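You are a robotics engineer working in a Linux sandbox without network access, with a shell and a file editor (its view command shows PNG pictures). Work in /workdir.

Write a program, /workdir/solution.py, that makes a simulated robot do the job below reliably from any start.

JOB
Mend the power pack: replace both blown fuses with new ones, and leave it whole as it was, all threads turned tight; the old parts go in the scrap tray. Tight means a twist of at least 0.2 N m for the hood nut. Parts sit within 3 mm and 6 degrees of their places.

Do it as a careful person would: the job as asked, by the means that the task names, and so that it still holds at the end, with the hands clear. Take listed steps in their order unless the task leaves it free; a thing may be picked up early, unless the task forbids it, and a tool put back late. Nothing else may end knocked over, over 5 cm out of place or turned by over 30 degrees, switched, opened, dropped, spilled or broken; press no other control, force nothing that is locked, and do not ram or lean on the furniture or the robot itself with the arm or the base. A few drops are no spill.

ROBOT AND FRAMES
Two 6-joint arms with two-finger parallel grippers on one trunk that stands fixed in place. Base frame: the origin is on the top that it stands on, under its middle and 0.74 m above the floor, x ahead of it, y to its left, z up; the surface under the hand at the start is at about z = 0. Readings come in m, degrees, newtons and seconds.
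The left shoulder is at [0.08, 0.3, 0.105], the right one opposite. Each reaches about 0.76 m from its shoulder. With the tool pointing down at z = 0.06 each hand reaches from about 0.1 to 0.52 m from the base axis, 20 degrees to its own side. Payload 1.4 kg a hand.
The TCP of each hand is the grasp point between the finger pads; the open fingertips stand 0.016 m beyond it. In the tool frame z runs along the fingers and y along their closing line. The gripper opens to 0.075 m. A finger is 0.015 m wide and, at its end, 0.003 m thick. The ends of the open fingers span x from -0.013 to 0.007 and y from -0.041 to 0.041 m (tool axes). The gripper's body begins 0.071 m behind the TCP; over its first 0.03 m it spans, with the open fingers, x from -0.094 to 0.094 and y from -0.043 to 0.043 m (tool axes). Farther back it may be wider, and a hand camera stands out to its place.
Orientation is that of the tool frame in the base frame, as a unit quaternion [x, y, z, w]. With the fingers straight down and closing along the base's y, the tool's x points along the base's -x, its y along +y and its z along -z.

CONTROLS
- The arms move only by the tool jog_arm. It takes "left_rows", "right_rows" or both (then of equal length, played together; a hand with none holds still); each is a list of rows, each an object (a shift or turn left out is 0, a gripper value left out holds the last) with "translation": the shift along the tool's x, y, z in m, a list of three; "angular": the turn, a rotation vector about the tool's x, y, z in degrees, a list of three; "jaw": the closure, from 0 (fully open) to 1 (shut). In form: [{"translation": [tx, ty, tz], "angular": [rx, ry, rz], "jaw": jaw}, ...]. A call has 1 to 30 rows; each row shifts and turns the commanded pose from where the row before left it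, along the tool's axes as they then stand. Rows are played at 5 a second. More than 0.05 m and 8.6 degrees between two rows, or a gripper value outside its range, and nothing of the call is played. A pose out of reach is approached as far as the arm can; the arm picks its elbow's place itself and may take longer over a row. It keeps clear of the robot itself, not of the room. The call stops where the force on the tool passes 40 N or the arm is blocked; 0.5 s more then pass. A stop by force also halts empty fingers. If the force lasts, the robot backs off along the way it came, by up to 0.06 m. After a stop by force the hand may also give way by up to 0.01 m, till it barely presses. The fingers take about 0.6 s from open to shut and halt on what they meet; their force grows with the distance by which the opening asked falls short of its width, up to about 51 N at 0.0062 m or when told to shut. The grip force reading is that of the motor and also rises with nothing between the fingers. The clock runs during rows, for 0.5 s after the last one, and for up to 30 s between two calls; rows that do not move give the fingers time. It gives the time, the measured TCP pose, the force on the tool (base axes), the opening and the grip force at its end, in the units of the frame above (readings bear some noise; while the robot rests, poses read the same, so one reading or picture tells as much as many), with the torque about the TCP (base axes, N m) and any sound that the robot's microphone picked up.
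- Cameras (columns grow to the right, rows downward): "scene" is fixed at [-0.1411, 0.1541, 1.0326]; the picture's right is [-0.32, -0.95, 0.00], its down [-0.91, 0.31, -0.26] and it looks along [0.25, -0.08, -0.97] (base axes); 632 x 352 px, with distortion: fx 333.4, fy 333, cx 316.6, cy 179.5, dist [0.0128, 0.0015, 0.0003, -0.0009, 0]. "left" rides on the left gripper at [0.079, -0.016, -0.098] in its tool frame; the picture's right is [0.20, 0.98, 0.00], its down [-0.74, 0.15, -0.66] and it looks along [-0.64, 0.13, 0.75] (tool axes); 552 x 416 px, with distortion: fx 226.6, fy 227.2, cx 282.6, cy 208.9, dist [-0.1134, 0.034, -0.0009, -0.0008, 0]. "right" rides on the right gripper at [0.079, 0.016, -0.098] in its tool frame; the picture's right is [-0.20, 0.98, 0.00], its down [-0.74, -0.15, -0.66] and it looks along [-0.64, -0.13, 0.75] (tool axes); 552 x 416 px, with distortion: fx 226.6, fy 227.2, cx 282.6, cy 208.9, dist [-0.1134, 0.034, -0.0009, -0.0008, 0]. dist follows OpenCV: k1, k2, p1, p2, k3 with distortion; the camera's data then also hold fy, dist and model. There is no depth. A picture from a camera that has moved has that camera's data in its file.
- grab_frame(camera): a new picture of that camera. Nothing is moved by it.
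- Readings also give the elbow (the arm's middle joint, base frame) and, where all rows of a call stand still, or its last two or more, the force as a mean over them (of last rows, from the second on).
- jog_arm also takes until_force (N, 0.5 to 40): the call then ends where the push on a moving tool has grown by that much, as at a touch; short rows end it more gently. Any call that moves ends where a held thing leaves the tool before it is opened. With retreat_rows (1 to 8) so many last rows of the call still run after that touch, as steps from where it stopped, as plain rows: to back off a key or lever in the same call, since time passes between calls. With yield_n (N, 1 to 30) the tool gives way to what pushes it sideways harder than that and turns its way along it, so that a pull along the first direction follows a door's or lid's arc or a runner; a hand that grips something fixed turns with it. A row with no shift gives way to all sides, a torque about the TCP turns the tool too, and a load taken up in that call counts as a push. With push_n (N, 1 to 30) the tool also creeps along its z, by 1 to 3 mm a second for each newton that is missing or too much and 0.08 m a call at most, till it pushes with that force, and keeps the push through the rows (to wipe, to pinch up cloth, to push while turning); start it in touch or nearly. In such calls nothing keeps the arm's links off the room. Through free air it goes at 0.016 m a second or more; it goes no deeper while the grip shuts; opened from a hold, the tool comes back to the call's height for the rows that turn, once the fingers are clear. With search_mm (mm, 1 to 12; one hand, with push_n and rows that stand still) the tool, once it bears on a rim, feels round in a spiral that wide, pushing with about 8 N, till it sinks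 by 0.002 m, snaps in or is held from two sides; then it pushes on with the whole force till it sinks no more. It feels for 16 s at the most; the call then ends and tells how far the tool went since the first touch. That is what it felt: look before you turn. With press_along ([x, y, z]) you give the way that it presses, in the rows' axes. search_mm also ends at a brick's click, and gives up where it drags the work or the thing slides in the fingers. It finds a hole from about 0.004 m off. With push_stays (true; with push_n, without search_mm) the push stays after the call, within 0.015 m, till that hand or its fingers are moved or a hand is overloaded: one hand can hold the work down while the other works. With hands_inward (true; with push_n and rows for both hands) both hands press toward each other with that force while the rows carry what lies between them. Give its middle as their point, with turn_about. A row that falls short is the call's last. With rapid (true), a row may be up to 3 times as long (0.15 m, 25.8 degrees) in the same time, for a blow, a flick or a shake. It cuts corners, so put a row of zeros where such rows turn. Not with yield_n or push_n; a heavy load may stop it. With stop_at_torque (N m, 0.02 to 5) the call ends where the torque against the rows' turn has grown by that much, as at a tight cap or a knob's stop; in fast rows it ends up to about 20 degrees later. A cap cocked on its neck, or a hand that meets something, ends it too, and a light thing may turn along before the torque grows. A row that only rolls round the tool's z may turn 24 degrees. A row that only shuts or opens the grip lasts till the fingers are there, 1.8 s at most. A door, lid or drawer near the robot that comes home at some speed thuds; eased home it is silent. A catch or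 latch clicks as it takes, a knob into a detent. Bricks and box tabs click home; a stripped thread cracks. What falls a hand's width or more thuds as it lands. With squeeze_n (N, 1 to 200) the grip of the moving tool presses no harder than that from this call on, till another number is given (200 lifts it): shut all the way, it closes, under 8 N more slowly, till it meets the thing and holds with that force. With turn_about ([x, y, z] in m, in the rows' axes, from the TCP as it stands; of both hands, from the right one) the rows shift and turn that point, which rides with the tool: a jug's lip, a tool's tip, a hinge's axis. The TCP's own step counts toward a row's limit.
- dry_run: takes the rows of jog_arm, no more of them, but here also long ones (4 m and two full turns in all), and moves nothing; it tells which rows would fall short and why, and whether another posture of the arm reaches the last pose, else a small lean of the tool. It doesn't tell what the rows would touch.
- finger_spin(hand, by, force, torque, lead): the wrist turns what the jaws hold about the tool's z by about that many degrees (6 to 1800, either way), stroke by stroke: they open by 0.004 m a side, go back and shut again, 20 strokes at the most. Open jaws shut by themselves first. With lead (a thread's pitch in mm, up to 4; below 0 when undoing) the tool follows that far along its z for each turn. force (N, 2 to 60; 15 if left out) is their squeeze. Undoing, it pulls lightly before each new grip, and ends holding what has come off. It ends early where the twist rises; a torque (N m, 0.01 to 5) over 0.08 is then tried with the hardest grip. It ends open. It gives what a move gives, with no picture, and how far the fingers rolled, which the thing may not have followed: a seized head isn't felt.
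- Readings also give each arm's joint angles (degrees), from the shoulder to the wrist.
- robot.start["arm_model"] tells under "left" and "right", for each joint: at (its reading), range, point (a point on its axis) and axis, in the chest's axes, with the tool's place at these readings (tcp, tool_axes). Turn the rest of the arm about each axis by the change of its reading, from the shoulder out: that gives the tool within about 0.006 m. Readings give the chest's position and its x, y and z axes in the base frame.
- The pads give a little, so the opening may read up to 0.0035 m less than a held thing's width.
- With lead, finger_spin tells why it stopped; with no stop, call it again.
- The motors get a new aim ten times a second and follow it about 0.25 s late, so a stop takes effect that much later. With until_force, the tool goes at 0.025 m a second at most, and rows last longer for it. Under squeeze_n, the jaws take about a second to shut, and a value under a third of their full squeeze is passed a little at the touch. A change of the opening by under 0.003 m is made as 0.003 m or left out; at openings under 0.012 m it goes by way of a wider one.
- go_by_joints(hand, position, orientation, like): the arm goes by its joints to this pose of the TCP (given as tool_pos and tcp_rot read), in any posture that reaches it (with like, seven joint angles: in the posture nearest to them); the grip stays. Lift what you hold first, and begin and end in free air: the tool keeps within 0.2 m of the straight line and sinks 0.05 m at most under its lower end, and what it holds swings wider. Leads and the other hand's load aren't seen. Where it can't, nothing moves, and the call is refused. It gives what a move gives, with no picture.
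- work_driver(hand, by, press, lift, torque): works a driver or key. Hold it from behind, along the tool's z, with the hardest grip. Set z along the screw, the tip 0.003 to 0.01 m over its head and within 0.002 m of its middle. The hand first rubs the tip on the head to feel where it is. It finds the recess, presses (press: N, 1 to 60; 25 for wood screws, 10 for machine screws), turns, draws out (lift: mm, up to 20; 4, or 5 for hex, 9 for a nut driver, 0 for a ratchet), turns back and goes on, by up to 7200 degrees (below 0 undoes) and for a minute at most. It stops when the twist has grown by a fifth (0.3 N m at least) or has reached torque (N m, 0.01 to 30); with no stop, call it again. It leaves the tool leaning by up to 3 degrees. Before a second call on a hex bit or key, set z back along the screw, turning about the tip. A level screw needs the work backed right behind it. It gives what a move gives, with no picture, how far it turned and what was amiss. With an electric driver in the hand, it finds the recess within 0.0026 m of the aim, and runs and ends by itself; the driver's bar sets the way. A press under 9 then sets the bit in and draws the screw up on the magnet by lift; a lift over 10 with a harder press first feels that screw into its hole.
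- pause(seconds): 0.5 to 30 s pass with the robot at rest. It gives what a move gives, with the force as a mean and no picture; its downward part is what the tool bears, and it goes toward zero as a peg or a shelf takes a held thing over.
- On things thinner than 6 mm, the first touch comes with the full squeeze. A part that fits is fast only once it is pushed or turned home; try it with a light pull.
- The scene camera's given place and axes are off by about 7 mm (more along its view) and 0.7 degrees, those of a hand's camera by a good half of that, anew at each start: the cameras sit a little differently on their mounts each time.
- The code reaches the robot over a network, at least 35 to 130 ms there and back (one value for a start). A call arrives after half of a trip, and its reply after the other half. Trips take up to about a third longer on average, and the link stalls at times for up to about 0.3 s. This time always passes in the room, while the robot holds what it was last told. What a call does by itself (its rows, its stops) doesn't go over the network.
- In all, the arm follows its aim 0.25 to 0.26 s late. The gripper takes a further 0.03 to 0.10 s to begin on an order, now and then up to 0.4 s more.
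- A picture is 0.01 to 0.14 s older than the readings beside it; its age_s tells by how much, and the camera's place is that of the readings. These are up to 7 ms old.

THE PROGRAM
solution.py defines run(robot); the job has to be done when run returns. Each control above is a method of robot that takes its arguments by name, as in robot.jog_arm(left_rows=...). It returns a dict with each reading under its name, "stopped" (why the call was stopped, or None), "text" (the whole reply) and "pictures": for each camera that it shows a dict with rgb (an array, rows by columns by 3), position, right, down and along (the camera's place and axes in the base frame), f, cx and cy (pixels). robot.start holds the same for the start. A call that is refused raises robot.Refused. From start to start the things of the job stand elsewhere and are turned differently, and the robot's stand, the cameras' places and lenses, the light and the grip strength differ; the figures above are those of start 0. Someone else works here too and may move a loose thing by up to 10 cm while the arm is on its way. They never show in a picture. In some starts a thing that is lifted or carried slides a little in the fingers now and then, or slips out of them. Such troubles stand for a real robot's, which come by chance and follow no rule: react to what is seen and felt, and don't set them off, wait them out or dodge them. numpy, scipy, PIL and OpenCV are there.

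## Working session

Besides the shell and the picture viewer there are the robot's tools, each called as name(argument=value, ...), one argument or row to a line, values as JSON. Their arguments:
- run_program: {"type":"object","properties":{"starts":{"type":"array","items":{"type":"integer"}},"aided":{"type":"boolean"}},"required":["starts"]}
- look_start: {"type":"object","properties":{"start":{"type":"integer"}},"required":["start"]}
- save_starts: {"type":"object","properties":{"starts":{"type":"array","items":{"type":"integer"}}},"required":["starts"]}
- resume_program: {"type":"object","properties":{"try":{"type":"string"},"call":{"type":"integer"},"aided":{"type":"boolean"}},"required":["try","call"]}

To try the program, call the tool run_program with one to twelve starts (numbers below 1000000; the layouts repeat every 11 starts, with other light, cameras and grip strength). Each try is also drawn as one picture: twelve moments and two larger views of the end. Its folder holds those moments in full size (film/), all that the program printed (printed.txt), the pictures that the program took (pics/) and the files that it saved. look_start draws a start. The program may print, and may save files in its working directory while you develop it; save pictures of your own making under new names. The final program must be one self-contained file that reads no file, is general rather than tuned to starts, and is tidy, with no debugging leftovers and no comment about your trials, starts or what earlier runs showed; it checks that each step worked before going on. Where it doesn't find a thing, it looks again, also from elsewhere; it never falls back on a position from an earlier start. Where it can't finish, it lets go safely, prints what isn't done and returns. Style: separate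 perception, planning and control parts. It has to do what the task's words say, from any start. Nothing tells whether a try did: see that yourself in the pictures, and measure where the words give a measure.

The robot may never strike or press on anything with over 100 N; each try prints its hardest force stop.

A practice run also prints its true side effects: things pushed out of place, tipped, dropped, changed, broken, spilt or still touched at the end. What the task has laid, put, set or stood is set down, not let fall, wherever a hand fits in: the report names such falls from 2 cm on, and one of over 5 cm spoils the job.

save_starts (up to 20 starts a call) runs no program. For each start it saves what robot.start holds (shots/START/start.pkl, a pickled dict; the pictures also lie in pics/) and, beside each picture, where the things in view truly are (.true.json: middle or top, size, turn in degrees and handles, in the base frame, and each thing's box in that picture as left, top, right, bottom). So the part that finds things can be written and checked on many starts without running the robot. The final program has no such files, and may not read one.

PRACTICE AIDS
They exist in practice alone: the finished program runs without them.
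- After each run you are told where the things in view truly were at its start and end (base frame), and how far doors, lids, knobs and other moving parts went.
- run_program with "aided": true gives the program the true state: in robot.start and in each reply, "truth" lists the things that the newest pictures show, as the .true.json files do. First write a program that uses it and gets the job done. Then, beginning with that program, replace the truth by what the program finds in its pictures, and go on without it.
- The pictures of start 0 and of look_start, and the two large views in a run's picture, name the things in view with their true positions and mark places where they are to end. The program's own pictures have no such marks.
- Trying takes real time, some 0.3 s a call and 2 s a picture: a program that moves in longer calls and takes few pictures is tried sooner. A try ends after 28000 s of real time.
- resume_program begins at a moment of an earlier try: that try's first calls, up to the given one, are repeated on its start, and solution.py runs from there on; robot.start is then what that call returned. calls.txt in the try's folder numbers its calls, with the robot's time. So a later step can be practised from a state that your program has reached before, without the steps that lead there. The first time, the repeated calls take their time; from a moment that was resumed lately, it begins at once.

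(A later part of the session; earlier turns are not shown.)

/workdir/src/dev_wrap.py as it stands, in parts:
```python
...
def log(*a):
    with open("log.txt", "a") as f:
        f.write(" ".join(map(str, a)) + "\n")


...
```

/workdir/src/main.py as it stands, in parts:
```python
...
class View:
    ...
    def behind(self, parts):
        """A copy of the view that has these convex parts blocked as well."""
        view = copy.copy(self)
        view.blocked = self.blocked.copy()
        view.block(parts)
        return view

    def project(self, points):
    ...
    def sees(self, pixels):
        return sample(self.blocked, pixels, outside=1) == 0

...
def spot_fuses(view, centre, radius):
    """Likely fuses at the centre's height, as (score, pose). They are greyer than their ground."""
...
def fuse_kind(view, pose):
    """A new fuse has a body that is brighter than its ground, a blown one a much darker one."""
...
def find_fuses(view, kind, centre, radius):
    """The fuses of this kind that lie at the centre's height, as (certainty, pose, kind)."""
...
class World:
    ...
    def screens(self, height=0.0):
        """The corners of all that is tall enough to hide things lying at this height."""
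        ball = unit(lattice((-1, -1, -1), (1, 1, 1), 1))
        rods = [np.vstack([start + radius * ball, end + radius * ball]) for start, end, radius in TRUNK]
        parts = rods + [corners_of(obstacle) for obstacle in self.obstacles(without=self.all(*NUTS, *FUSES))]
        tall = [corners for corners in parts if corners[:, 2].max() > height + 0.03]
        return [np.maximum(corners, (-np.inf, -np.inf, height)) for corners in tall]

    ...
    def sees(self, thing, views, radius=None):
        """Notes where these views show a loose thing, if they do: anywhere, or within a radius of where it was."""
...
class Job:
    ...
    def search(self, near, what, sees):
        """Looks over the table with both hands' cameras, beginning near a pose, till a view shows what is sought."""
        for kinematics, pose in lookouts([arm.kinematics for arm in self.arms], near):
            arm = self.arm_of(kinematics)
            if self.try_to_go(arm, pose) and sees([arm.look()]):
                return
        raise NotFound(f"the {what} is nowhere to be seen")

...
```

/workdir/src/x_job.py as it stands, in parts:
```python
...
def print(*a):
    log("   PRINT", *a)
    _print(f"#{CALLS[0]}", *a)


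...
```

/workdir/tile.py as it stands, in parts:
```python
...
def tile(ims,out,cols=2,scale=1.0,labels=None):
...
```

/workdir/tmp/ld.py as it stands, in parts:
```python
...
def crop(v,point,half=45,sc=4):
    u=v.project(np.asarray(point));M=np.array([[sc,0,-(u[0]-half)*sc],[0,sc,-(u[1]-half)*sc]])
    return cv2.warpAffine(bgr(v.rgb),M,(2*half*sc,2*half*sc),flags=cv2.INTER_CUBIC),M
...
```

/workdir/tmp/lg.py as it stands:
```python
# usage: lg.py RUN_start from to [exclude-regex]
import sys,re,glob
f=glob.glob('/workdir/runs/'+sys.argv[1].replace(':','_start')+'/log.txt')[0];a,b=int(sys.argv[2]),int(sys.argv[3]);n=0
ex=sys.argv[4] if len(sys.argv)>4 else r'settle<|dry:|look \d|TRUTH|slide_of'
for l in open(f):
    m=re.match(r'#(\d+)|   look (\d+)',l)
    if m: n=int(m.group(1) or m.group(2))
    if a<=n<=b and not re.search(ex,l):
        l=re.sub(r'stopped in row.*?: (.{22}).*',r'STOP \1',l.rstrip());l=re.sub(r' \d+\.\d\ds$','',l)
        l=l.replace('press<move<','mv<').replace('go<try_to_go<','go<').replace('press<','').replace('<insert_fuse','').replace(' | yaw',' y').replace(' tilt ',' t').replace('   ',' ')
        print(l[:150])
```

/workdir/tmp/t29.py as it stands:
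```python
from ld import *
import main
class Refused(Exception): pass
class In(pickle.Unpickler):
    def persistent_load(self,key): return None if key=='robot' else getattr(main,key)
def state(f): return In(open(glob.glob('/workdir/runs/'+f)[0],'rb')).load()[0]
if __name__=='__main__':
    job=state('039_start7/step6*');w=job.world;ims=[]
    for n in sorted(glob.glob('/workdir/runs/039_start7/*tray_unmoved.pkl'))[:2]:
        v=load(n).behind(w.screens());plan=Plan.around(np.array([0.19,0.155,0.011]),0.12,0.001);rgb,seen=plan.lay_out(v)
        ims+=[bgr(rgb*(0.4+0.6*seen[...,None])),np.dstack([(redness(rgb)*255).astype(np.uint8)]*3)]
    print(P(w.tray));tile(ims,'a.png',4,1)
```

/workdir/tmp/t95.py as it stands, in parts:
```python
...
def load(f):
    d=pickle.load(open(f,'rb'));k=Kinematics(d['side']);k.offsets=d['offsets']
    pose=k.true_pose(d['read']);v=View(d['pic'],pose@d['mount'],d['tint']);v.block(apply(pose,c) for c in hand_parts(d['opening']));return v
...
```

```bash
cd /workdir/tmp; cat > tr.py <<'E'
# usage: tr.py RUN:start from to name  -> truth of named things whenever it changes
import pickle,sys,glob,os
run=sys.argv[1].replace(':','_start');a,b=int(sys.argv[2]),int(sys.argv[3]);last=None
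for f in sorted(glob.glob(f'/workdir/runs/{run}/*.pkl'),key=lambda f:int(os.path.basename(f).split('_')[0])):
    n=int(os.path.basename(f).split('_')[0])
    if a<=n<=b:
        t=[([round(x*1e3) for x in o['centre']],o['yaw'],o['tilt']) for o in pickle.load(open(f,'rb'))['truth'] if 'centre' in o and sys.argv[4] in o['name']]
        if t and t!=last: print(os.path.basename(f)[:-4],*t);last=t
E
python3 tr.py 053:67 430 912 "new fuse"; python3 tr.py 053:67 430 500 "rest"; python3 lg.py 053:67 835 912 'settle<|dry:|look \d|TRUTH|slide_of|detour' | grep -v "go<\|sees new fuse False" | head -60
```

```text
441_l_take_hold ([14, 94, 15], 47.0, 0) ([107, -89, 61], -90.0, 26)
452_l_search ([322, -52, 5], 52.0, 152) ([107, -89, 61], -90.0, 26)
872_r_take_hold ([323, -52, 5], 52.0, 160) ([107, -89, 61], -90.0, 26)
884_r_set_down ([255, -98, 5], 90.0, 155) ([107, -89, 61], -90.0, 26)
900_r_take_hold ([255, -98, 5], 90.0, 157) ([107, -89, 61], -90.0, 26)
904_r_look_at_pack ([108, -30, 97], 90.0, 155) ([107, -89, 61], -90.0, 26)
910_r_look_at_pack ([106, -31, 76], 90.0, 155) ([107, -89, 61], -90.0, 26)
441_l_take_hold ([23, 105, 11], -120.0, 0)
 sees new fuse True table (330.2 -48.8 5.0 y -140.5 t0.0)
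 approach -> ('right', Grasp(width=0.01, gap=0.006, yaw=180, lean=20, roll=0, offset=-0.014))
 sees new fuse True table (327.5 -49.9 5.0 y -128.4 t0.0)
#860 r play<press 4 (309.7 -70.2 39.8 y52 t20.2) lag 2.4 0.8 -0.8 / -0.1 Fz 0.1 Tz -0.03 w23.7 g0
 sees new fuse True table (327.8 -51.4 5.0 y -128.3 t0.0)
#864 r play<press 2 (315.2 -65.9 25.9 y52 t20.3) lag 0.4 -0.9 -1.0 / -0.2 Fz 2.3 Tz 0.0 w23.7 g0
 sees new fuse True table (327.5 -51.6 5.0 y -128.1 t0.0)
#867 r play<press 2 (318.3 -64.9 17.6 y52 t19.8) lag -0.8 0.5 0.8 / 0.2 Fz -0.1 Tz -0.05 w23.7 g0
#868 r play<press 2 (318.7 -63.7 15.6 y52 t20.1) lag -1.3 -0.7 -2.2 / 0.2 Fz -0.2 Tz -0.02 w23.7 g0
#869 r play<press 2 (318.9 -63.7 14.2 y52 t20.2) lag -1.4 -0.7 -5.7 / 0.2 Fz 4.8 Tz -0.06 w23.7 g0
#870 r play<stop_pressing<touch 1 (318.2 -62.9 14.5 y52 t20.2) lag 0.7 -0.8 -0.3 / -0.1 Fz -0.4 Tz 0.07 w23.7 g0
 touch -> -0.9
#871 r play<grip<take_hold 1 (318.7 -63.4 14.4 y52 t20.2) lag 0.2 -0.3 -0.2 / -0.0 Fz -0.1 Tz 0.0 w8.6 g59
 best_fit new fuse moved [ 0.2  0.  -0. ] 1
#873 r play<press 4 (309.9 -73.9 49.0 y52 t19.8) lag 0.2 -0.4 2.8 / -0.1 Fz 0.1 Tz 0.02 w8.6 g59
#876 r play<press 3 (261.4 -114.3 30.8 y90 t20.3) lag -1.4 -1.5 -1.8 / -0.0 Fz 0.5 Tz 0.04 w8.6 g60
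#877 r play<press 3 (260.9 -115.1 21.8 y90 t20.3) lag -0.9 -0.8 -1.8 / -0.0 Fz 1.1 Tz -0.02 w8.6 g60
#878 r play<press 2 (261.6 -115.0 16.1 y90 t20.3) lag -1.6 -0.9 -1.2 / -0.0 Fz 0.5 Tz -0.01 w8.6 g59
#879 r play<press 2 (260.9 -115.3 14.6 y90 t20.2) lag -0.9 -0.6 -4.7 / -0.0 Fz 3.7 Tz 0.04 w8.6 g59
#880 r play<stop_pressing<touch 1 (260.4 -115.0 15.2 y90 t20.1) lag 0.5 -0.3 -0.6 / -0.0 Fz -0.4 Tz 0.06 w8.6 g59
 touch -> -1.7
#881 r play<press 1 (260.9 -113.8 16.5 y90 t20.2) lag -0.5 -1.1 0.7 / 0.0 Fz 0.0 Tz 0.0 w8.6 g59
#882 r play<release<set_down 1 (261.8 -113.8 17.5 y90 t20.2) lag -1.4 -1.1 -0.3 / 0.2 Fz 0.6 Tz -0.05 w20.5 g0
#883 r play<press 5 (262.3 -130.8 63.2 y90 t19.8) lag -0.6 -0.2 1.2 / -0.1 Fz 0.4 Tz -0.02 w20.5 g0
 sees new fuse True table (262.9 -99.8 5.0 y -89.7 t0.0)
 approach -> ('right', Grasp(width=0.01, gap=0.007, yaw=180, lean=0, roll=0, offset=0))
 sees new fuse True table (262.0 -98.2 5.0 y -89.8 t0.0)
#888 r play<press 4 (263.5 -98.3 42.8 y90 t0.4) lag -1.5 -0.9 -2.1 / -0.3 Fz 0.9 Tz -0.02 w23.4 g0
 sees new fuse True table (261.6 -97.2 5.0 y -89.6 t0.0)
#891 r play<press 2 (262.1 -97.7 27.5 y90 t0.6) lag -0.5 -0.4 -1.8 / -0.0 Fz 0.7 Tz 0.02 w23.4 g0
 sees new fuse True table (260.9 -97.9 5.0 y -89.4 t0.0)
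#894 r play<press 2 (262.8 -98.1 20.4 y91 t0.1) lag -1.8 -0.8 -1.8 / 0.1 Fz 1.1 Tz -0.02 w23.4 g0
#895 r play<press 2 (262.6 -97.2 15.7 y90 t0.1) lag -1.7 -1.6 -2.2 / 0.1 Fz 0.2 Tz 0.01 w23.4 g0
#896 r play<press 2 (262.3 -97.5 13.4 y91 t0.1) lag -1.4 -1.3 -4.9 / -0.1 Fz 4.6 Tz 0.01 w23.4 g0
#897 r play<press 2 (262.1 -97.3 13.2 y91 t0.1) lag -1.2 -1.5 -9.5 / -0.1 Fz 6.9 Tz 0.04 w23.4 g0
#898 r play<stop_pressing<touch 1 (261.5 -98.1 13.7 y91 t0.2) lag 0.6 0.8 -0.6 / -0.0 Fz 0.6 Tz 0.06 w23.4 g0
 touch -> -1.9
#899 r play<grip<take_hold 1 (261.6 -98.2 13.7 y91 t0.2) lag 0.5 0.9 -0.6 / -0.0 Fz -0.1 Tz -0.03 w8.6 g59
 best_fit new fuse moved [-0.2  0. 0. ] 1
#901 r play<press 5 (261.3 -98.5 51.9 y91 t0.6) lag 0.4 0.3 1.8 / -0.0 Fz -0.9 Tz 0.01 w8.6 g58
 find_board -> (141.3 -57.7 0.2 y -89.4 t0.3)
 best_fit new fuse moved [0.1 0.  0. ] 1
#905 r play<press 3 (114.3 -31.4 87.7 y91 t9.0) lag -1.3 -0.3 -1.7 / 0.0 Fz -0.4 Tz 0.0 w8.6 g59
 find_board -> (141.8 -57.9 0.4 y -89.6 t0.3)
 best_fit new fuse moved [-0.  0.  0.] 1
#911 r play<press 1 (112.9 -31.8 86.2 y91 t8.9) lag 0.6 0.0 -0.0 / -0.2 Fz -1.6 Tz -0.04 w8.6 g59
#912 r play<press 4 (112.9 -31.8 86.2 y91 t8.9) lag 0.6 0.2 -11.0 / -0.2 Fz -1.6 Tz -0.04 w8.6 g59
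 PRINT step 9   return _play(self, aims, opening, **options)
  File "solution.py", line 1521, in play
  reply = self.robot.jog_arm(**{f"{self.side}_rows": rows}, **options)
  File "solution.py", line 2382, in call
  raise RuntimeError("too many calls in this step")
RuntimeError: too many calls in this step
```

```bash
cd /workdir/tmp; cat > t115.py <<'E'
from t29 import *
job=state('053_start67/step9*');w=job.world
pt=np.array((0.328,-0.051,0.005));ims=[];lab=[]
for f in sorted(glob.glob('/workdir/runs/053_start67/*search.pkl')):
    n=int(os.path.basename(f)[:3])
    if not 450<n<860: continue
    v=load(f);u=v.project(pt)
    if not(10<u[0]<540 and 10<u[1]<400 and v.sees(u[None])[0]): continue
    vb=v.behind(w.screens());
    sp=spot_fuses(vb,pt,0.03)
    r=find_fuses(vb,'new fuse',pt,0.03)
    print(v.name,'d %.2f horiz %.2f'%(np.linalg.norm(v.eye-pt),np.linalg.norm((v.eye-pt)[:2])),'screened',not vb.sees(u[None])[0],[(round(float(s),2),fuse_kind(vb,p)) for s,p in sp][:3],[round(float(x[0]),2) for x in r])
    im,M=crop(vb,pt,40,3);ims.append(im);lab.append(v.name)
tile(ims[:32],'a.png',8,1,lab)
E
python3 t115.py
```

```text
452_l_search d 0.46 horiz 0.39 screened False [(0.34, 'new fuse')] [0.19]
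458_l_search d 0.39 horiz 0.30 screened False [(0.45, 'new fuse')] [0.28]
476_l_search d 0.49 horiz 0.42 screened False [] []
482_l_search d 0.34 horiz 0.24 screened False [(0.58, 'new fuse'), (0.3, None)] [0.37]
485_l_search d 0.40 horiz 0.32 screened False [(0.52, 'new fuse')] [0.45]
494_r_search d 0.42 horiz 0.34 screened False [(0.51, 'new fuse')] [0.41]
497_r_search d 0.31 horiz 0.19 screened False [(0.47, 'new fuse')] [0.3]
500_r_search d 0.36 horiz 0.26 screened False [(0.51, 'new fuse')] [0.31]
503_r_search d 0.38 horiz 0.28 screened False [(0.41, 'new fuse')] [0.25]
516_l_search d 0.35 horiz 0.25 screened False [(0.68, 'new fuse'), (0.36, 'new fuse'), (0.31, None)] [0.31, 0.13]
519_l_search d 0.32 horiz 0.20 screened False [(0.75, 'new fuse'), (0.3, None)] [0.55]
525_l_search d 0.37 horiz 0.28 screened False [(0.63, 'new fuse')] [0.37]
531_l_search d 0.41 horiz 0.32 screened False [(0.32, 'new fuse')] [0.12]
568_r_search d 0.29 horiz 0.16 screened False [(0.47, 'new fuse')] [0.38]
571_r_search d 0.38 horiz 0.28 screened False [(0.61, 'new fuse'), (0.34, None), (0.3, 'new fuse')] [0.41, 0.11]
599_l_search d 0.31 horiz 0.18 screened False [(0.69, 'new fuse'), (0.3, None)] [0.51]
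608_l_search d 0.42 horiz 0.34 screened False [(0.49, 'new fuse')] [0.27]
626_r_search d 0.27 horiz 0.11 screened False [(0.41, 'new fuse')] [0.31]
629_r_search d 0.32 horiz 0.19 screened False [(0.51, 'new fuse')] [0.37]
632_r_search d 0.37 horiz 0.28 screened False [(0.56, 'new fuse'), (0.31, 'new fuse'), (0.31, 'new fuse')] [0.4, 0.12, 0.17]
635_r_search d 0.27 horiz 0.09 screened False [(0.59, 'new fuse')] [0.36]
638_r_search d 0.32 horiz 0.21 screened False [(0.47, 'new fuse')] [0.29]
653_l_search d 0.49 horiz 0.43 screened True [(0.51, None)] []
659_l_search d 0.57 horiz 0.51 screened False [(0.49, None), (0.47, 'new fuse'), (0.32, None)] [0.27]
664_r_search d 0.35 horiz 0.25 screened False [(0.45, 'new fuse'), (0.31, 'new fuse')] [0.34, 0.11]
670_r_search d 0.30 horiz 0.16 screened False [(0.43, 'new fuse')] [0.31]
690_r_search d 0.41 horiz 0.33 screened False [(0.51, 'new fuse')] [0.26]
699_r_search d 0.54 horiz 0.48 screened False [(0.44, 'new fuse'), (0.35, None)] [0.36]
706_l_search d 0.46 horiz 0.39 screened False [(0.33, 'new fuse')] [0.16]
712_l_search d 0.39 horiz 0.30 screened False [(0.4, 'new fuse'), (0.31, None)] [0.28]
730_l_search d 0.49 horiz 0.42 screened False [] []
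737_l_search d 0.35 horiz 0.25 screened False [(0.63, 'new fuse')] [0.45]
740_l_search d 0.40 horiz 0.32 screened False [(0.57, 'new fuse')] [0.41]
749_r_search d 0.42 horiz 0.34 screened False [(0.44, 'new fuse'), (0.36, 'new fuse')] [0.34, 0.2]
752_r_search d 0.31 horiz 0.19 screened False [(0.45, 'new fuse')] [0.3]
755_r_search d 0.36 horiz 0.27 screened False [(0.49, 'new fuse'), (0.33, None)] [0.32]
758_r_search d 0.38 horiz 0.28 screened False [(0.42, 'new fuse')] [0.28]
771_l_search d 0.35 horiz 0.25 screened False [(0.68, 'new fuse'), (0.35, None), (0.3, None)] [0.43]
774_l_search d 0.32 horiz 0.20 screened False [(0.73, 'new fuse')] [0.51]
780_l_search d 0.38 horiz 0.28 screened False [(0.68, 'new fuse')] [0.41]
786_l_search d 0.41 horiz 0.32 screened False [(0.35, 'new fuse')] [0.13]
822_r_search d 0.30 horiz 0.16 screened False [(0.48, 'new fuse')] [0.4]
825_r_search d 0.38 horiz 0.28 screened False [(0.57, 'new fuse')] [0.43]
854_l_search d 0.31 horiz 0.18 screened False [(0.68, 'new fuse')] [0.31]
```

View /workdir/tmp/a.png

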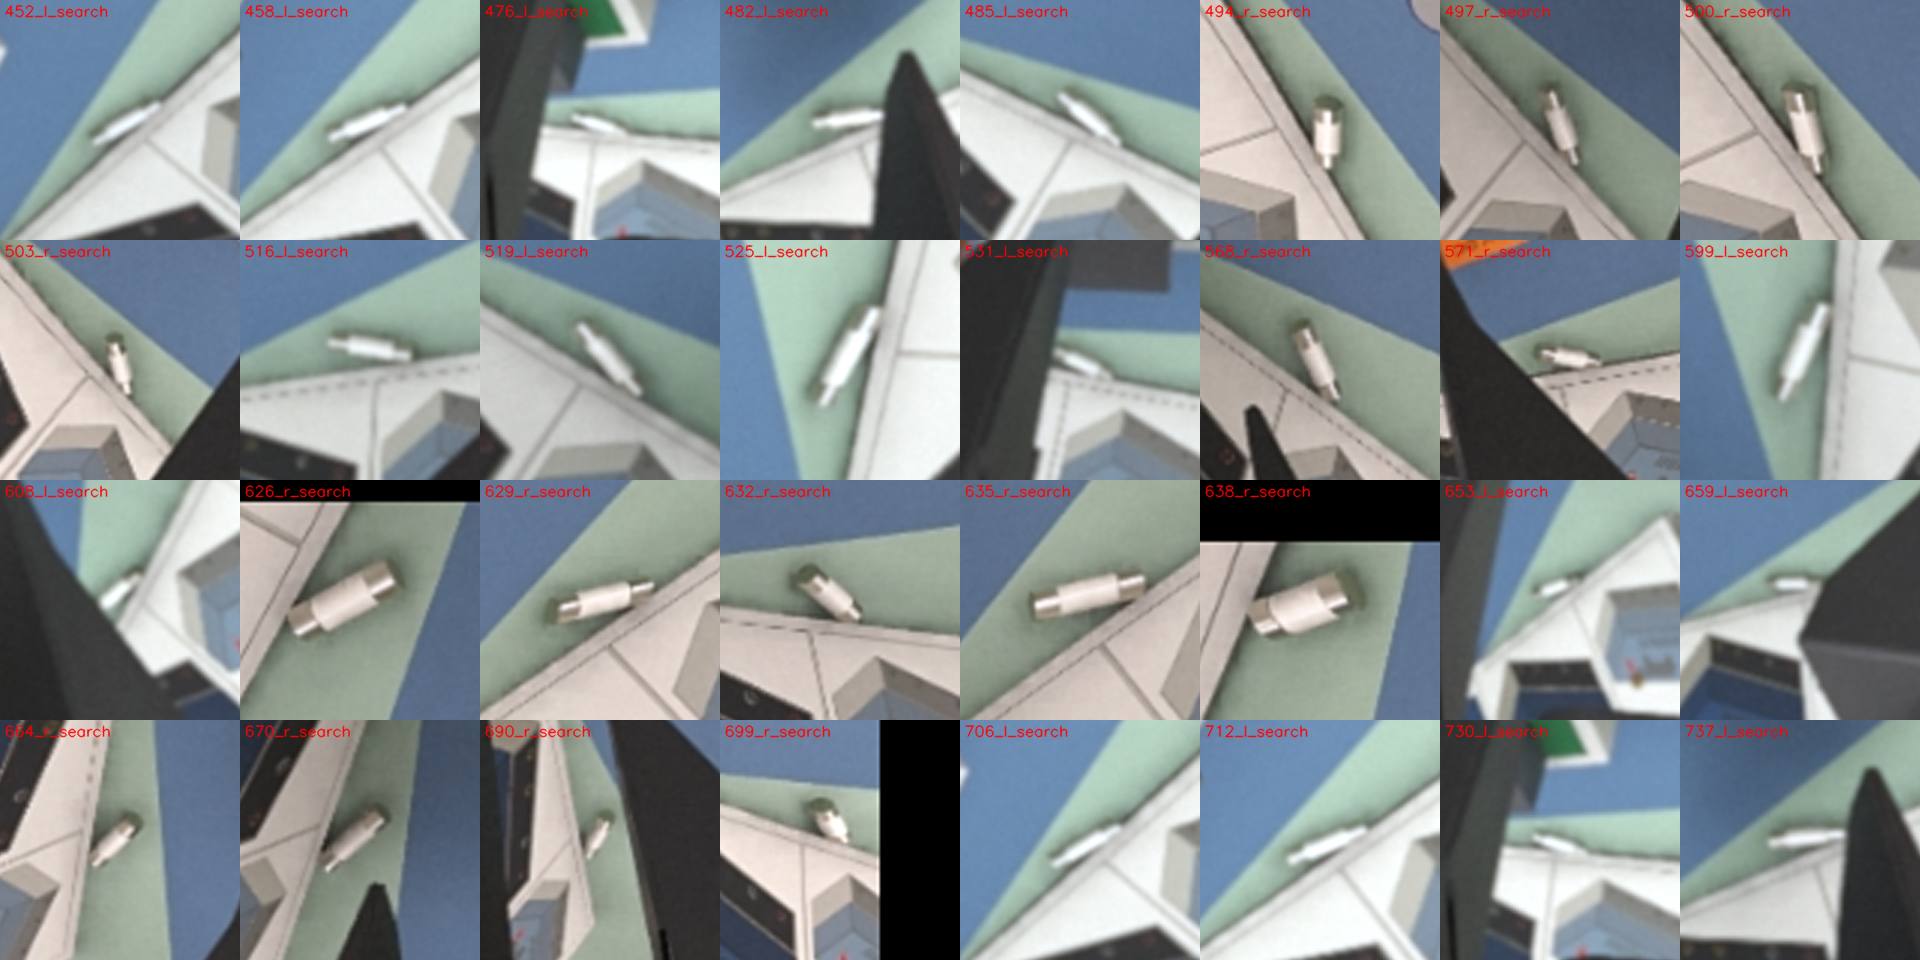

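```bash
cd /workdir/tmp; cat > t116.py <<'E'
import glob,re,pickle,os
for f in sorted(glob.glob('/workdir/runs/0[45]*/log.txt')):
    L=open(f).read().split('\n');d=os.path.dirname(f)
    for i,l in enumerate(L):
        if 'left the tool' in l and l.startswith('#'):
            n=int(l.split()[0][1:]);what=next((x for x in L[i:i+3] if 'PRINT' in x),'')
            kind=re.search(r': the (.*) slipped',what);kind=kind.group(1) if kind else '?'
            seen=next((x for x in L[i:] if re.search(r'sees .* True',x)),'')
            print(d[-11:],n,l.split()[2][:22],l.split()[3],re.search(r'\((.*?) y',l).group(1),'|',kind,'|',what[19:48],'|',seen[8:].split('|')[0])
E
python3 t116.py; ls -d ../runs/04[0-9]_* ../runs/053* | wc -l
```

```text
045_start27 111 go<try_to_go<set_down 18 255.3 126.1 149.9 | nut | take the first nut off: the n | nut True table (234.8 -73.0 7.0 
045_start28 183 go<try_to_go<set_down 23 134.6 -135.3 145.9 | nut | take the second nut off: the  | nut True table (49.8 -171.7 7.0 
045_start28 288 press<press<move 9 137.9 -64.2 172.4 | hood | take the hood off: the hood s | hood True pack (136.8 -59.3 0.0 
045_start32 112 press<press<move 2 139.4 17.5 141.9 | nut | take the first nut off: the n | nut True table (44.7 122.8 7.0 
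046_start38 244 press<press<pull 2 117.9 -86.8 89.7 | ? | put the second blown fuse in  | blown fuse True tray (192.3 140.9 9.0 
049_start62 389 press<press<move 5 215.9 -345.4 102.9 | hood | put the hood back: the hood s | hood True table (210.6 -356.8 -46.0 
049_start62 509 press<press<move 4 323.4 298.4 50.4 | nut | screw the first nut tight: th | nut True table (320.4 300.1 7.0 
053_start66 205 play<go<try_to_go 33 164.4 -193.9 138.0 | nut | take the second nut off: the  | nut True table (163.6 -250.8 7.0 
053_start69 211 play<press<press 3 218.2 -221.2 33.4 | nut | take the second nut off: the  | overturned nut True table (270.1 -209.3 7.0 
053_start69 309 play<press<press 5 255.3 -160.9 54.9 | nut on edge | take the second nut off: the  | nut on edge True table (250.8 -140.3 13.0 
053_start69 840 play<press<press 5 211.9 -231.6 49.1 | nut on edge | screw the second nut tight: t | nut on edge True table (192.4 -227.3 13.0 
053_start69 965 play<press<press 4 281.6 -132.8 48.3 | overturned nut | screw the second nut tight: t | overturned nut True table (281.9 -137.8 7.0 
053_start70 159 play<press<press 3 318.9 239.4 22.0 | overturned nut | take the first nut off: the o | overturned nut True table (318.8 240.3 7.0 
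053_start70 187 play<go<try_to_go 12 290.3 290.5 47.7 | nut on edge | take the first nut off: the n | nut on edge True table (344.6 304.4 13.0 
053_start75 115 play<go<try_to_go 12 236.9 68.9 124.0 | nut | take the first nut off: the n | overturned nut True table (249.0 93.2 7.0 
053_start75 142 play<go<try_to_go 7 330.0 199.9 67.7 | overturned nut | take the first nut off: the o | overturned nut True table (327.4 188.2 7.0 
65
```

```bash
cd /workdir/tmp; python3 lg.py 053:70 114 190 'settle<|dry:|TRUTH|slide_of|detour' | sed 's/play<//' | cut -c1-130; python3 tr.py 053:70 114 235 "nut"
```

```text
#115 l stop_pressing<get_clear 1 (313.4 243.3 66.0 y0 t0.2) lag 3.0 -1.0 1.8 / -0.1 Fz 0.0 Tz -0.01 w32.8 g0
#116 l press 11 (312.2 244.3 150.7 y1 t0.3) lag 1.2 -1.0 0.3 / -0.1 Fz 1.8 Tz 0.0 w32.8 g0
#117 r stop_pressing<get_clear 1 (244.4 -361.7 157.2 y-13 t3.6) lag 0.7 0.3 0.2 / -0.1 Fz -0.4 Tz 0.03 w74.5 g0
#119 l go<try_to_go 5 (291.5 131.9 159.1 y-36 t3.9) lag 3.2 -2.3 0.9 / -0.3 Fz -1.9 Tz -0.05 w32.8 g0
 look 120_l_search
 sees overturned nut True table (280.1 158.4 7.0 y -173.1 t0.0)
#122 l go<try_to_go 14 (299.1 177.1 61.8 y47 t29.7) lag -1.6 -0.1 -1.9 / 0.2 Fz 1.6 Tz -0.01 w41.8 g0
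 approach -> ('left', Grasp(width=0.026, gap=0.008, yaw=220, lean=-30, roll=0.0, offset=0.0))
 look 123_l_close_in
 sees nut True table (276.2 156.2 7.0 y -173.1 t0.0)
#124 l press 5 (312.8 191.8 96.3 y47 t29.6) lag -0.3 -0.3 0.3 / -0.4 Fz -1.1 Tz 0.0 w41.8 g0
#126 l go<try_to_go 12 (276.7 156.2 67.2 y-13 t0.4) lag -1.5 0.2 -1.6 / -0.4 Fz 1.9 Tz 0.01 w41.8 g0
 approach -> ('left', Grasp(width=0.026, gap=0.008, yaw=160, lean=0, roll=0.0, offset=0.0))
 look 127_l_close_in
 sees overturned nut True table (276.5 157.2 7.0 y -173.1 t0.0)
#128 l press 5 (276.8 156.4 106.0 y-13 t0.1) lag -0.3 0.0 1.2 / 0.1 Fz 1.6 Tz -0.08 w41.8 g0
#130 l go<try_to_go 6 (275.8 157.0 64.5 y27 t0.5) lag -0.3 -0.3 1.1 / 0.1 Fz 0.7 Tz -0.02 w41.8 g0
 approach -> ('left', Grasp(width=0.026, gap=0.008, yaw=200, lean=0, roll=0.0, offset=0.0))
 look 131_l_close_in
 sees overturned nut True table (277.0 156.0 7.0 y -173.1 t0.0)
#132 l press 4 (276.9 155.1 42.0 y27 t0.1) lag -0.8 0.4 -1.4 / 0.2 Fz 0.1 Tz -0.02 w41.8 g0
 look 134_l_close_in
 sees overturned nut True table (275.9 154.9 7.0 y -173.1 t0.0)
#135 l press 2 (276.7 154.9 27.3 y27 t0.3) lag -1.6 -0.5 -1.7 / -0.0 Fz 1.8 Tz 0.03 w41.8 g0
 look 137_l_close_in
 sees overturned nut True table (275.2 154.0 7.0 y -173.1 t0.0)
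#138 l press 2 (276.4 153.4 20.6 y27 t0.3) lag -2.0 0.1 -1.9 / 0.1 Fz 0.0 Tz 0.0 w41.8 g0
#139 l press 2 (275.0 154.1 15.5 y27 t0.3) lag -0.7 -0.6 -1.9 / 0.1 Fz 0.8 Tz 0.01 w41.8 g0
#140 l press 2 (275.7 154.2 12.2 y27 t0.3) lag -1.3 -0.7 -3.6 / -0.0 Fz 4.0 Tz -0.02 w41.8 g0
#141 l press 2 (275.6 154.0 12.0 y27 t0.3) lag -1.2 -0.5 -8.4 / 0.1 Fz 6.9 Tz 0.0 w41.8 g0
#142 l stop_pressing<touch 1 (275.6 154.4 12.3 y27 t0.3) lag 0.0 -0.4 -0.3 / -0.1 Fz 0.4 Tz 0.0 w41.8 g0
 touch -> -3.3
#143 l press 2 (275.8 155.3 19.7 y27 t0.4) lag 0.3 -0.2 2.5 / 0.1 Fz -1.2 Tz 0.03 w41.8 g0
#147 l press 2 (276.8 155.2 18.1 y27 t0.5) lag -0.7 -0.2 -2.8 / -0.1 Fz 0.2 Tz 0.02 w41.8 g0
#148 l press 2 (277.3 155.4 12.9 y27 t0.5) lag -1.1 -0.4 -2.6 / -0.1 Fz 1.4 Tz -0.01 w41.8 g0
#149 l press 2 (277.7 154.8 12.3 y27 t0.5) lag -1.5 0.2 -7.0 / -0.1 Fz 5.1 Tz 0.01 w41.8 g0
#150 l stop_pressing<touch 1 (276.9 155.1 13.2 y27 t0.4) lag 0.8 -0.3 -0.9 / 0.1 Fz 0.0 Tz -0.03 w41.8 g0
 touch -> 0.9
#153 l grip<take_hold 1 (276.0 154.9 13.5 y27 t0.2) lag -0.4 -1.0 -1.3 / 0.1 Fz -0.1 Tz 0.0 w24.7 g28
 look 154_l_take_hold
 best_fit overturned nut moved [-0.8 -0. 0. ] 0.64
#155 l press 5 (276.1 155.3 52.3 y27 t0.3) lag -0.1 -0.2 1.2 / -0.0 Fz -0.5 Tz 0.01 w24.7 g28
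#157 l go<try_to_go 5 (319.2 239.8 66.1 y0 t0.1) lag -0.5 0.2 -0.1 / -0.1 Fz -1.4 Tz 0.01 w24.7 g28
#158 l press 3 (319.8 239.4 30.7 y0 t0.2) lag -1.1 0.6 -2.7 / -0.1 Fz 0.1 Tz -0.01 w24.7 g28
#159 l press 3 (318.9 239.4 22.0 y0 t0.1) lag -0.2 0.6 -3.0 / -0.1 Fz -0.7 Tz 0.01 w13.1 g28 STOP the held thing left th
 PRINT Trying to take the first nut off: the overturned nut slipped out of the fingers.
#160 l release<get_clear 1 (319.0 239.5 22.0 y0 t0.1) lag -0.1 -0.1 0.0 / 0.0 Fz 0.3 Tz 0.01 w25.2 g0
#161 l press 11 (318.8 239.1 104.5 y-0 t0.3) lag 0.1 0.4 2.5 / 0.1 Fz -1.4 Tz 0.0 w25.2 g0
#162 r stop_pressing<get_clear 1 (244.5 -362.0 157.4 y-13 t3.6) lag -0.2 0.3 -0.2 / 0.1 Fz -0.8 Tz -0.02 w74.5 g0
#164 l go<try_to_go 4 (250.8 283.2 159.5 y-4 t4.3) lag -1.3 3.5 0.5 / -0.1 Fz 0.5 Tz 0.0 w25.2 g0
 look 165_l_search
 sees overturned nut True table (318.8 240.3 7.0 y -179.9 t0.0)
#167 l go<try_to_go 6 (342.0 251.8 62.2 y18 t23.2) lag 0.8 -2.7 -2.2 / 0.3 Fz 0.1 Tz -0.03 w42.1 g0
 approach -> ('left', Grasp(width=0.026, gap=0.008, yaw=200, lean=-30, roll=0.0, offset=0.0))
 look 168_l_close_in
 sees overturned nut True table (319.0 238.2 7.0 y -179.9 t0.0)
#169 l press 4 (331.5 244.4 39.0 y20 t29.6) lag -0.3 -1.8 -0.6 / 0.1 Fz 1.0 Tz -0.03 w42.1 g0
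 look 171_l_close_in
 sees overturned nut True table (319.0 237.5 7.0 y -179.9 t0.0)
#172 l press 2 (324.2 240.6 25.2 y20 t30.0) lag -0.1 -1.2 0.1 / 0.3 Fz 0.1 Tz -0.02 w42.1 g0
 look 174_l_close_in
 sees overturned nut True table (319.2 237.2 7.0 y -179.9 t0.0)
#175 l press 2 (320.4 238.5 19.4 y20 t30.4) lag -0.8 -1.2 0.2 / 0.1 Fz 0.6 Tz -0.05 w42.1 g0
#176 l press 2 (321.2 238.5 16.3 y20 t29.9) lag -1.5 -1.2 -1.6 / 0.0 Fz 0.9 Tz 0.01 w42.1 g0
#177 l press 2 (320.9 238.4 14.1 y20 t29.9) lag -1.2 -1.1 -4.4 / 0.2 Fz 2.5 Tz -0.07 w42.1 g0
#178 l stop_pressing<touch 1 (321.1 238.9 14.4 y20 t29.9) lag -0.2 -0.5 -0.3 / -0.2 Fz 0.6 Tz 0.0 w42.1 g0
 touch -> -2.3
#183 l grip<take_hold 1 (319.2 237.4 14.5 y20 t30.0) lag -0.7 -0.1 -0.6 / -0.0 Fz 0.4 Tz 0.0 w24.8 g28
 look 184_l_take_hold
 best_fit overturned nut moved [ 0.6 -0. 0. ] 0.93
#185 l press 5 (336.8 244.1 45.8 y18 t23.7) lag 1.1 0.0 3.3 / 0.2 Fz -0.6 Tz 0.03 w24.8 g29
#187 l go<try_to_go 12 (290.3 290.5 47.7 y-10 t30.8) lag -8.9 11.5 2.8 / -9.8 Fz 0.1 Tz -0.01 w0.0 g33 STOP the held thing left th
 PRINT Trying to take the first nut off: the nut on edge slipped out of the fingers.
#188 l release<get_clear 1 (290.3 290.7 47.7 y-10 t30.8) lag 0.0 -0.2 0.0 / 0.0 Fz 0.0 Tz 0.02 w12.1 g0
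#189 l press 11 (290.4 290.6 131.1 y-10 t30.8) lag -0.1 0.0 1.6 / 0.0 Fz -0.7 Tz 0.02 w12.1 g0
#190 r stop_pressing<get_clear 1 (244.2 -362.1 157.3 y-13 t3.6) lag 0.3 0.1 0.1 / -0.0 Fz -0.1 Tz -0.05 w74.5 g0
120_l_search ([278, 158, 7], -74.0, 180) ([135, -132, 97], -90.0, 0)
154_l_take_hold ([279, 158, 7], -74.0, 179) ([135, -132, 97], -90.0, 0)
165_l_search ([321, 241, 7], -108.0, 180) ([135, -132, 97], -90.0, 0)
184_l_take_hold ([321, 240, 7], -108.0, 180) ([135, -132, 97], -90.0, 0)
193_l_search ([345, 309, 7], 34.0, 0) ([135, -132, 97], -90.0, 0)
219_l_take_hold ([345, 308, 7], 33.0, 1) ([135, -132, 97], -90.0, 0)
232_l_set_down ([339, 262, 7], 23.0, 0) ([135, -132, 97], -90.0, 0)
```

```bash
cd /workdir/src; wc -l p*.py x_*.py; cat p0_head.py
```

```text
    20 p0_head.py
   278 p1_geometry.py
   755 p2_perception.py
   401 p3_planning.py
   375 p4_control.py
   519 p5_job.py
    29 x_drop.py
    33 x_dry.py
    40 x_flip.py
    37 x_fuse.py
   118 x_job.py
    27 x_nut.py
    64 x_survey.py
     9 x_t.py
  2705 total
"""Mends the power pack: both blown fuses go to the scrap tray, two new ones go in,
and the hood is put back and screwed tight.

Lengths are in metres and angles in degrees. A pose is a 4 x 4 matrix in the base frame.
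The file has five parts: geometry, perception, planning, control and the job itself.
"""
import copy
import functools
import itertools
import re
from dataclasses import dataclass, field, replace
from operator import itemgetter

import cv2
import numpy as np
from scipy.ndimage import map_coordinates
from scipy.optimize import least_squares
from scipy.spatial import ConvexHull
from scipy.spatial.transform import Rotation
```

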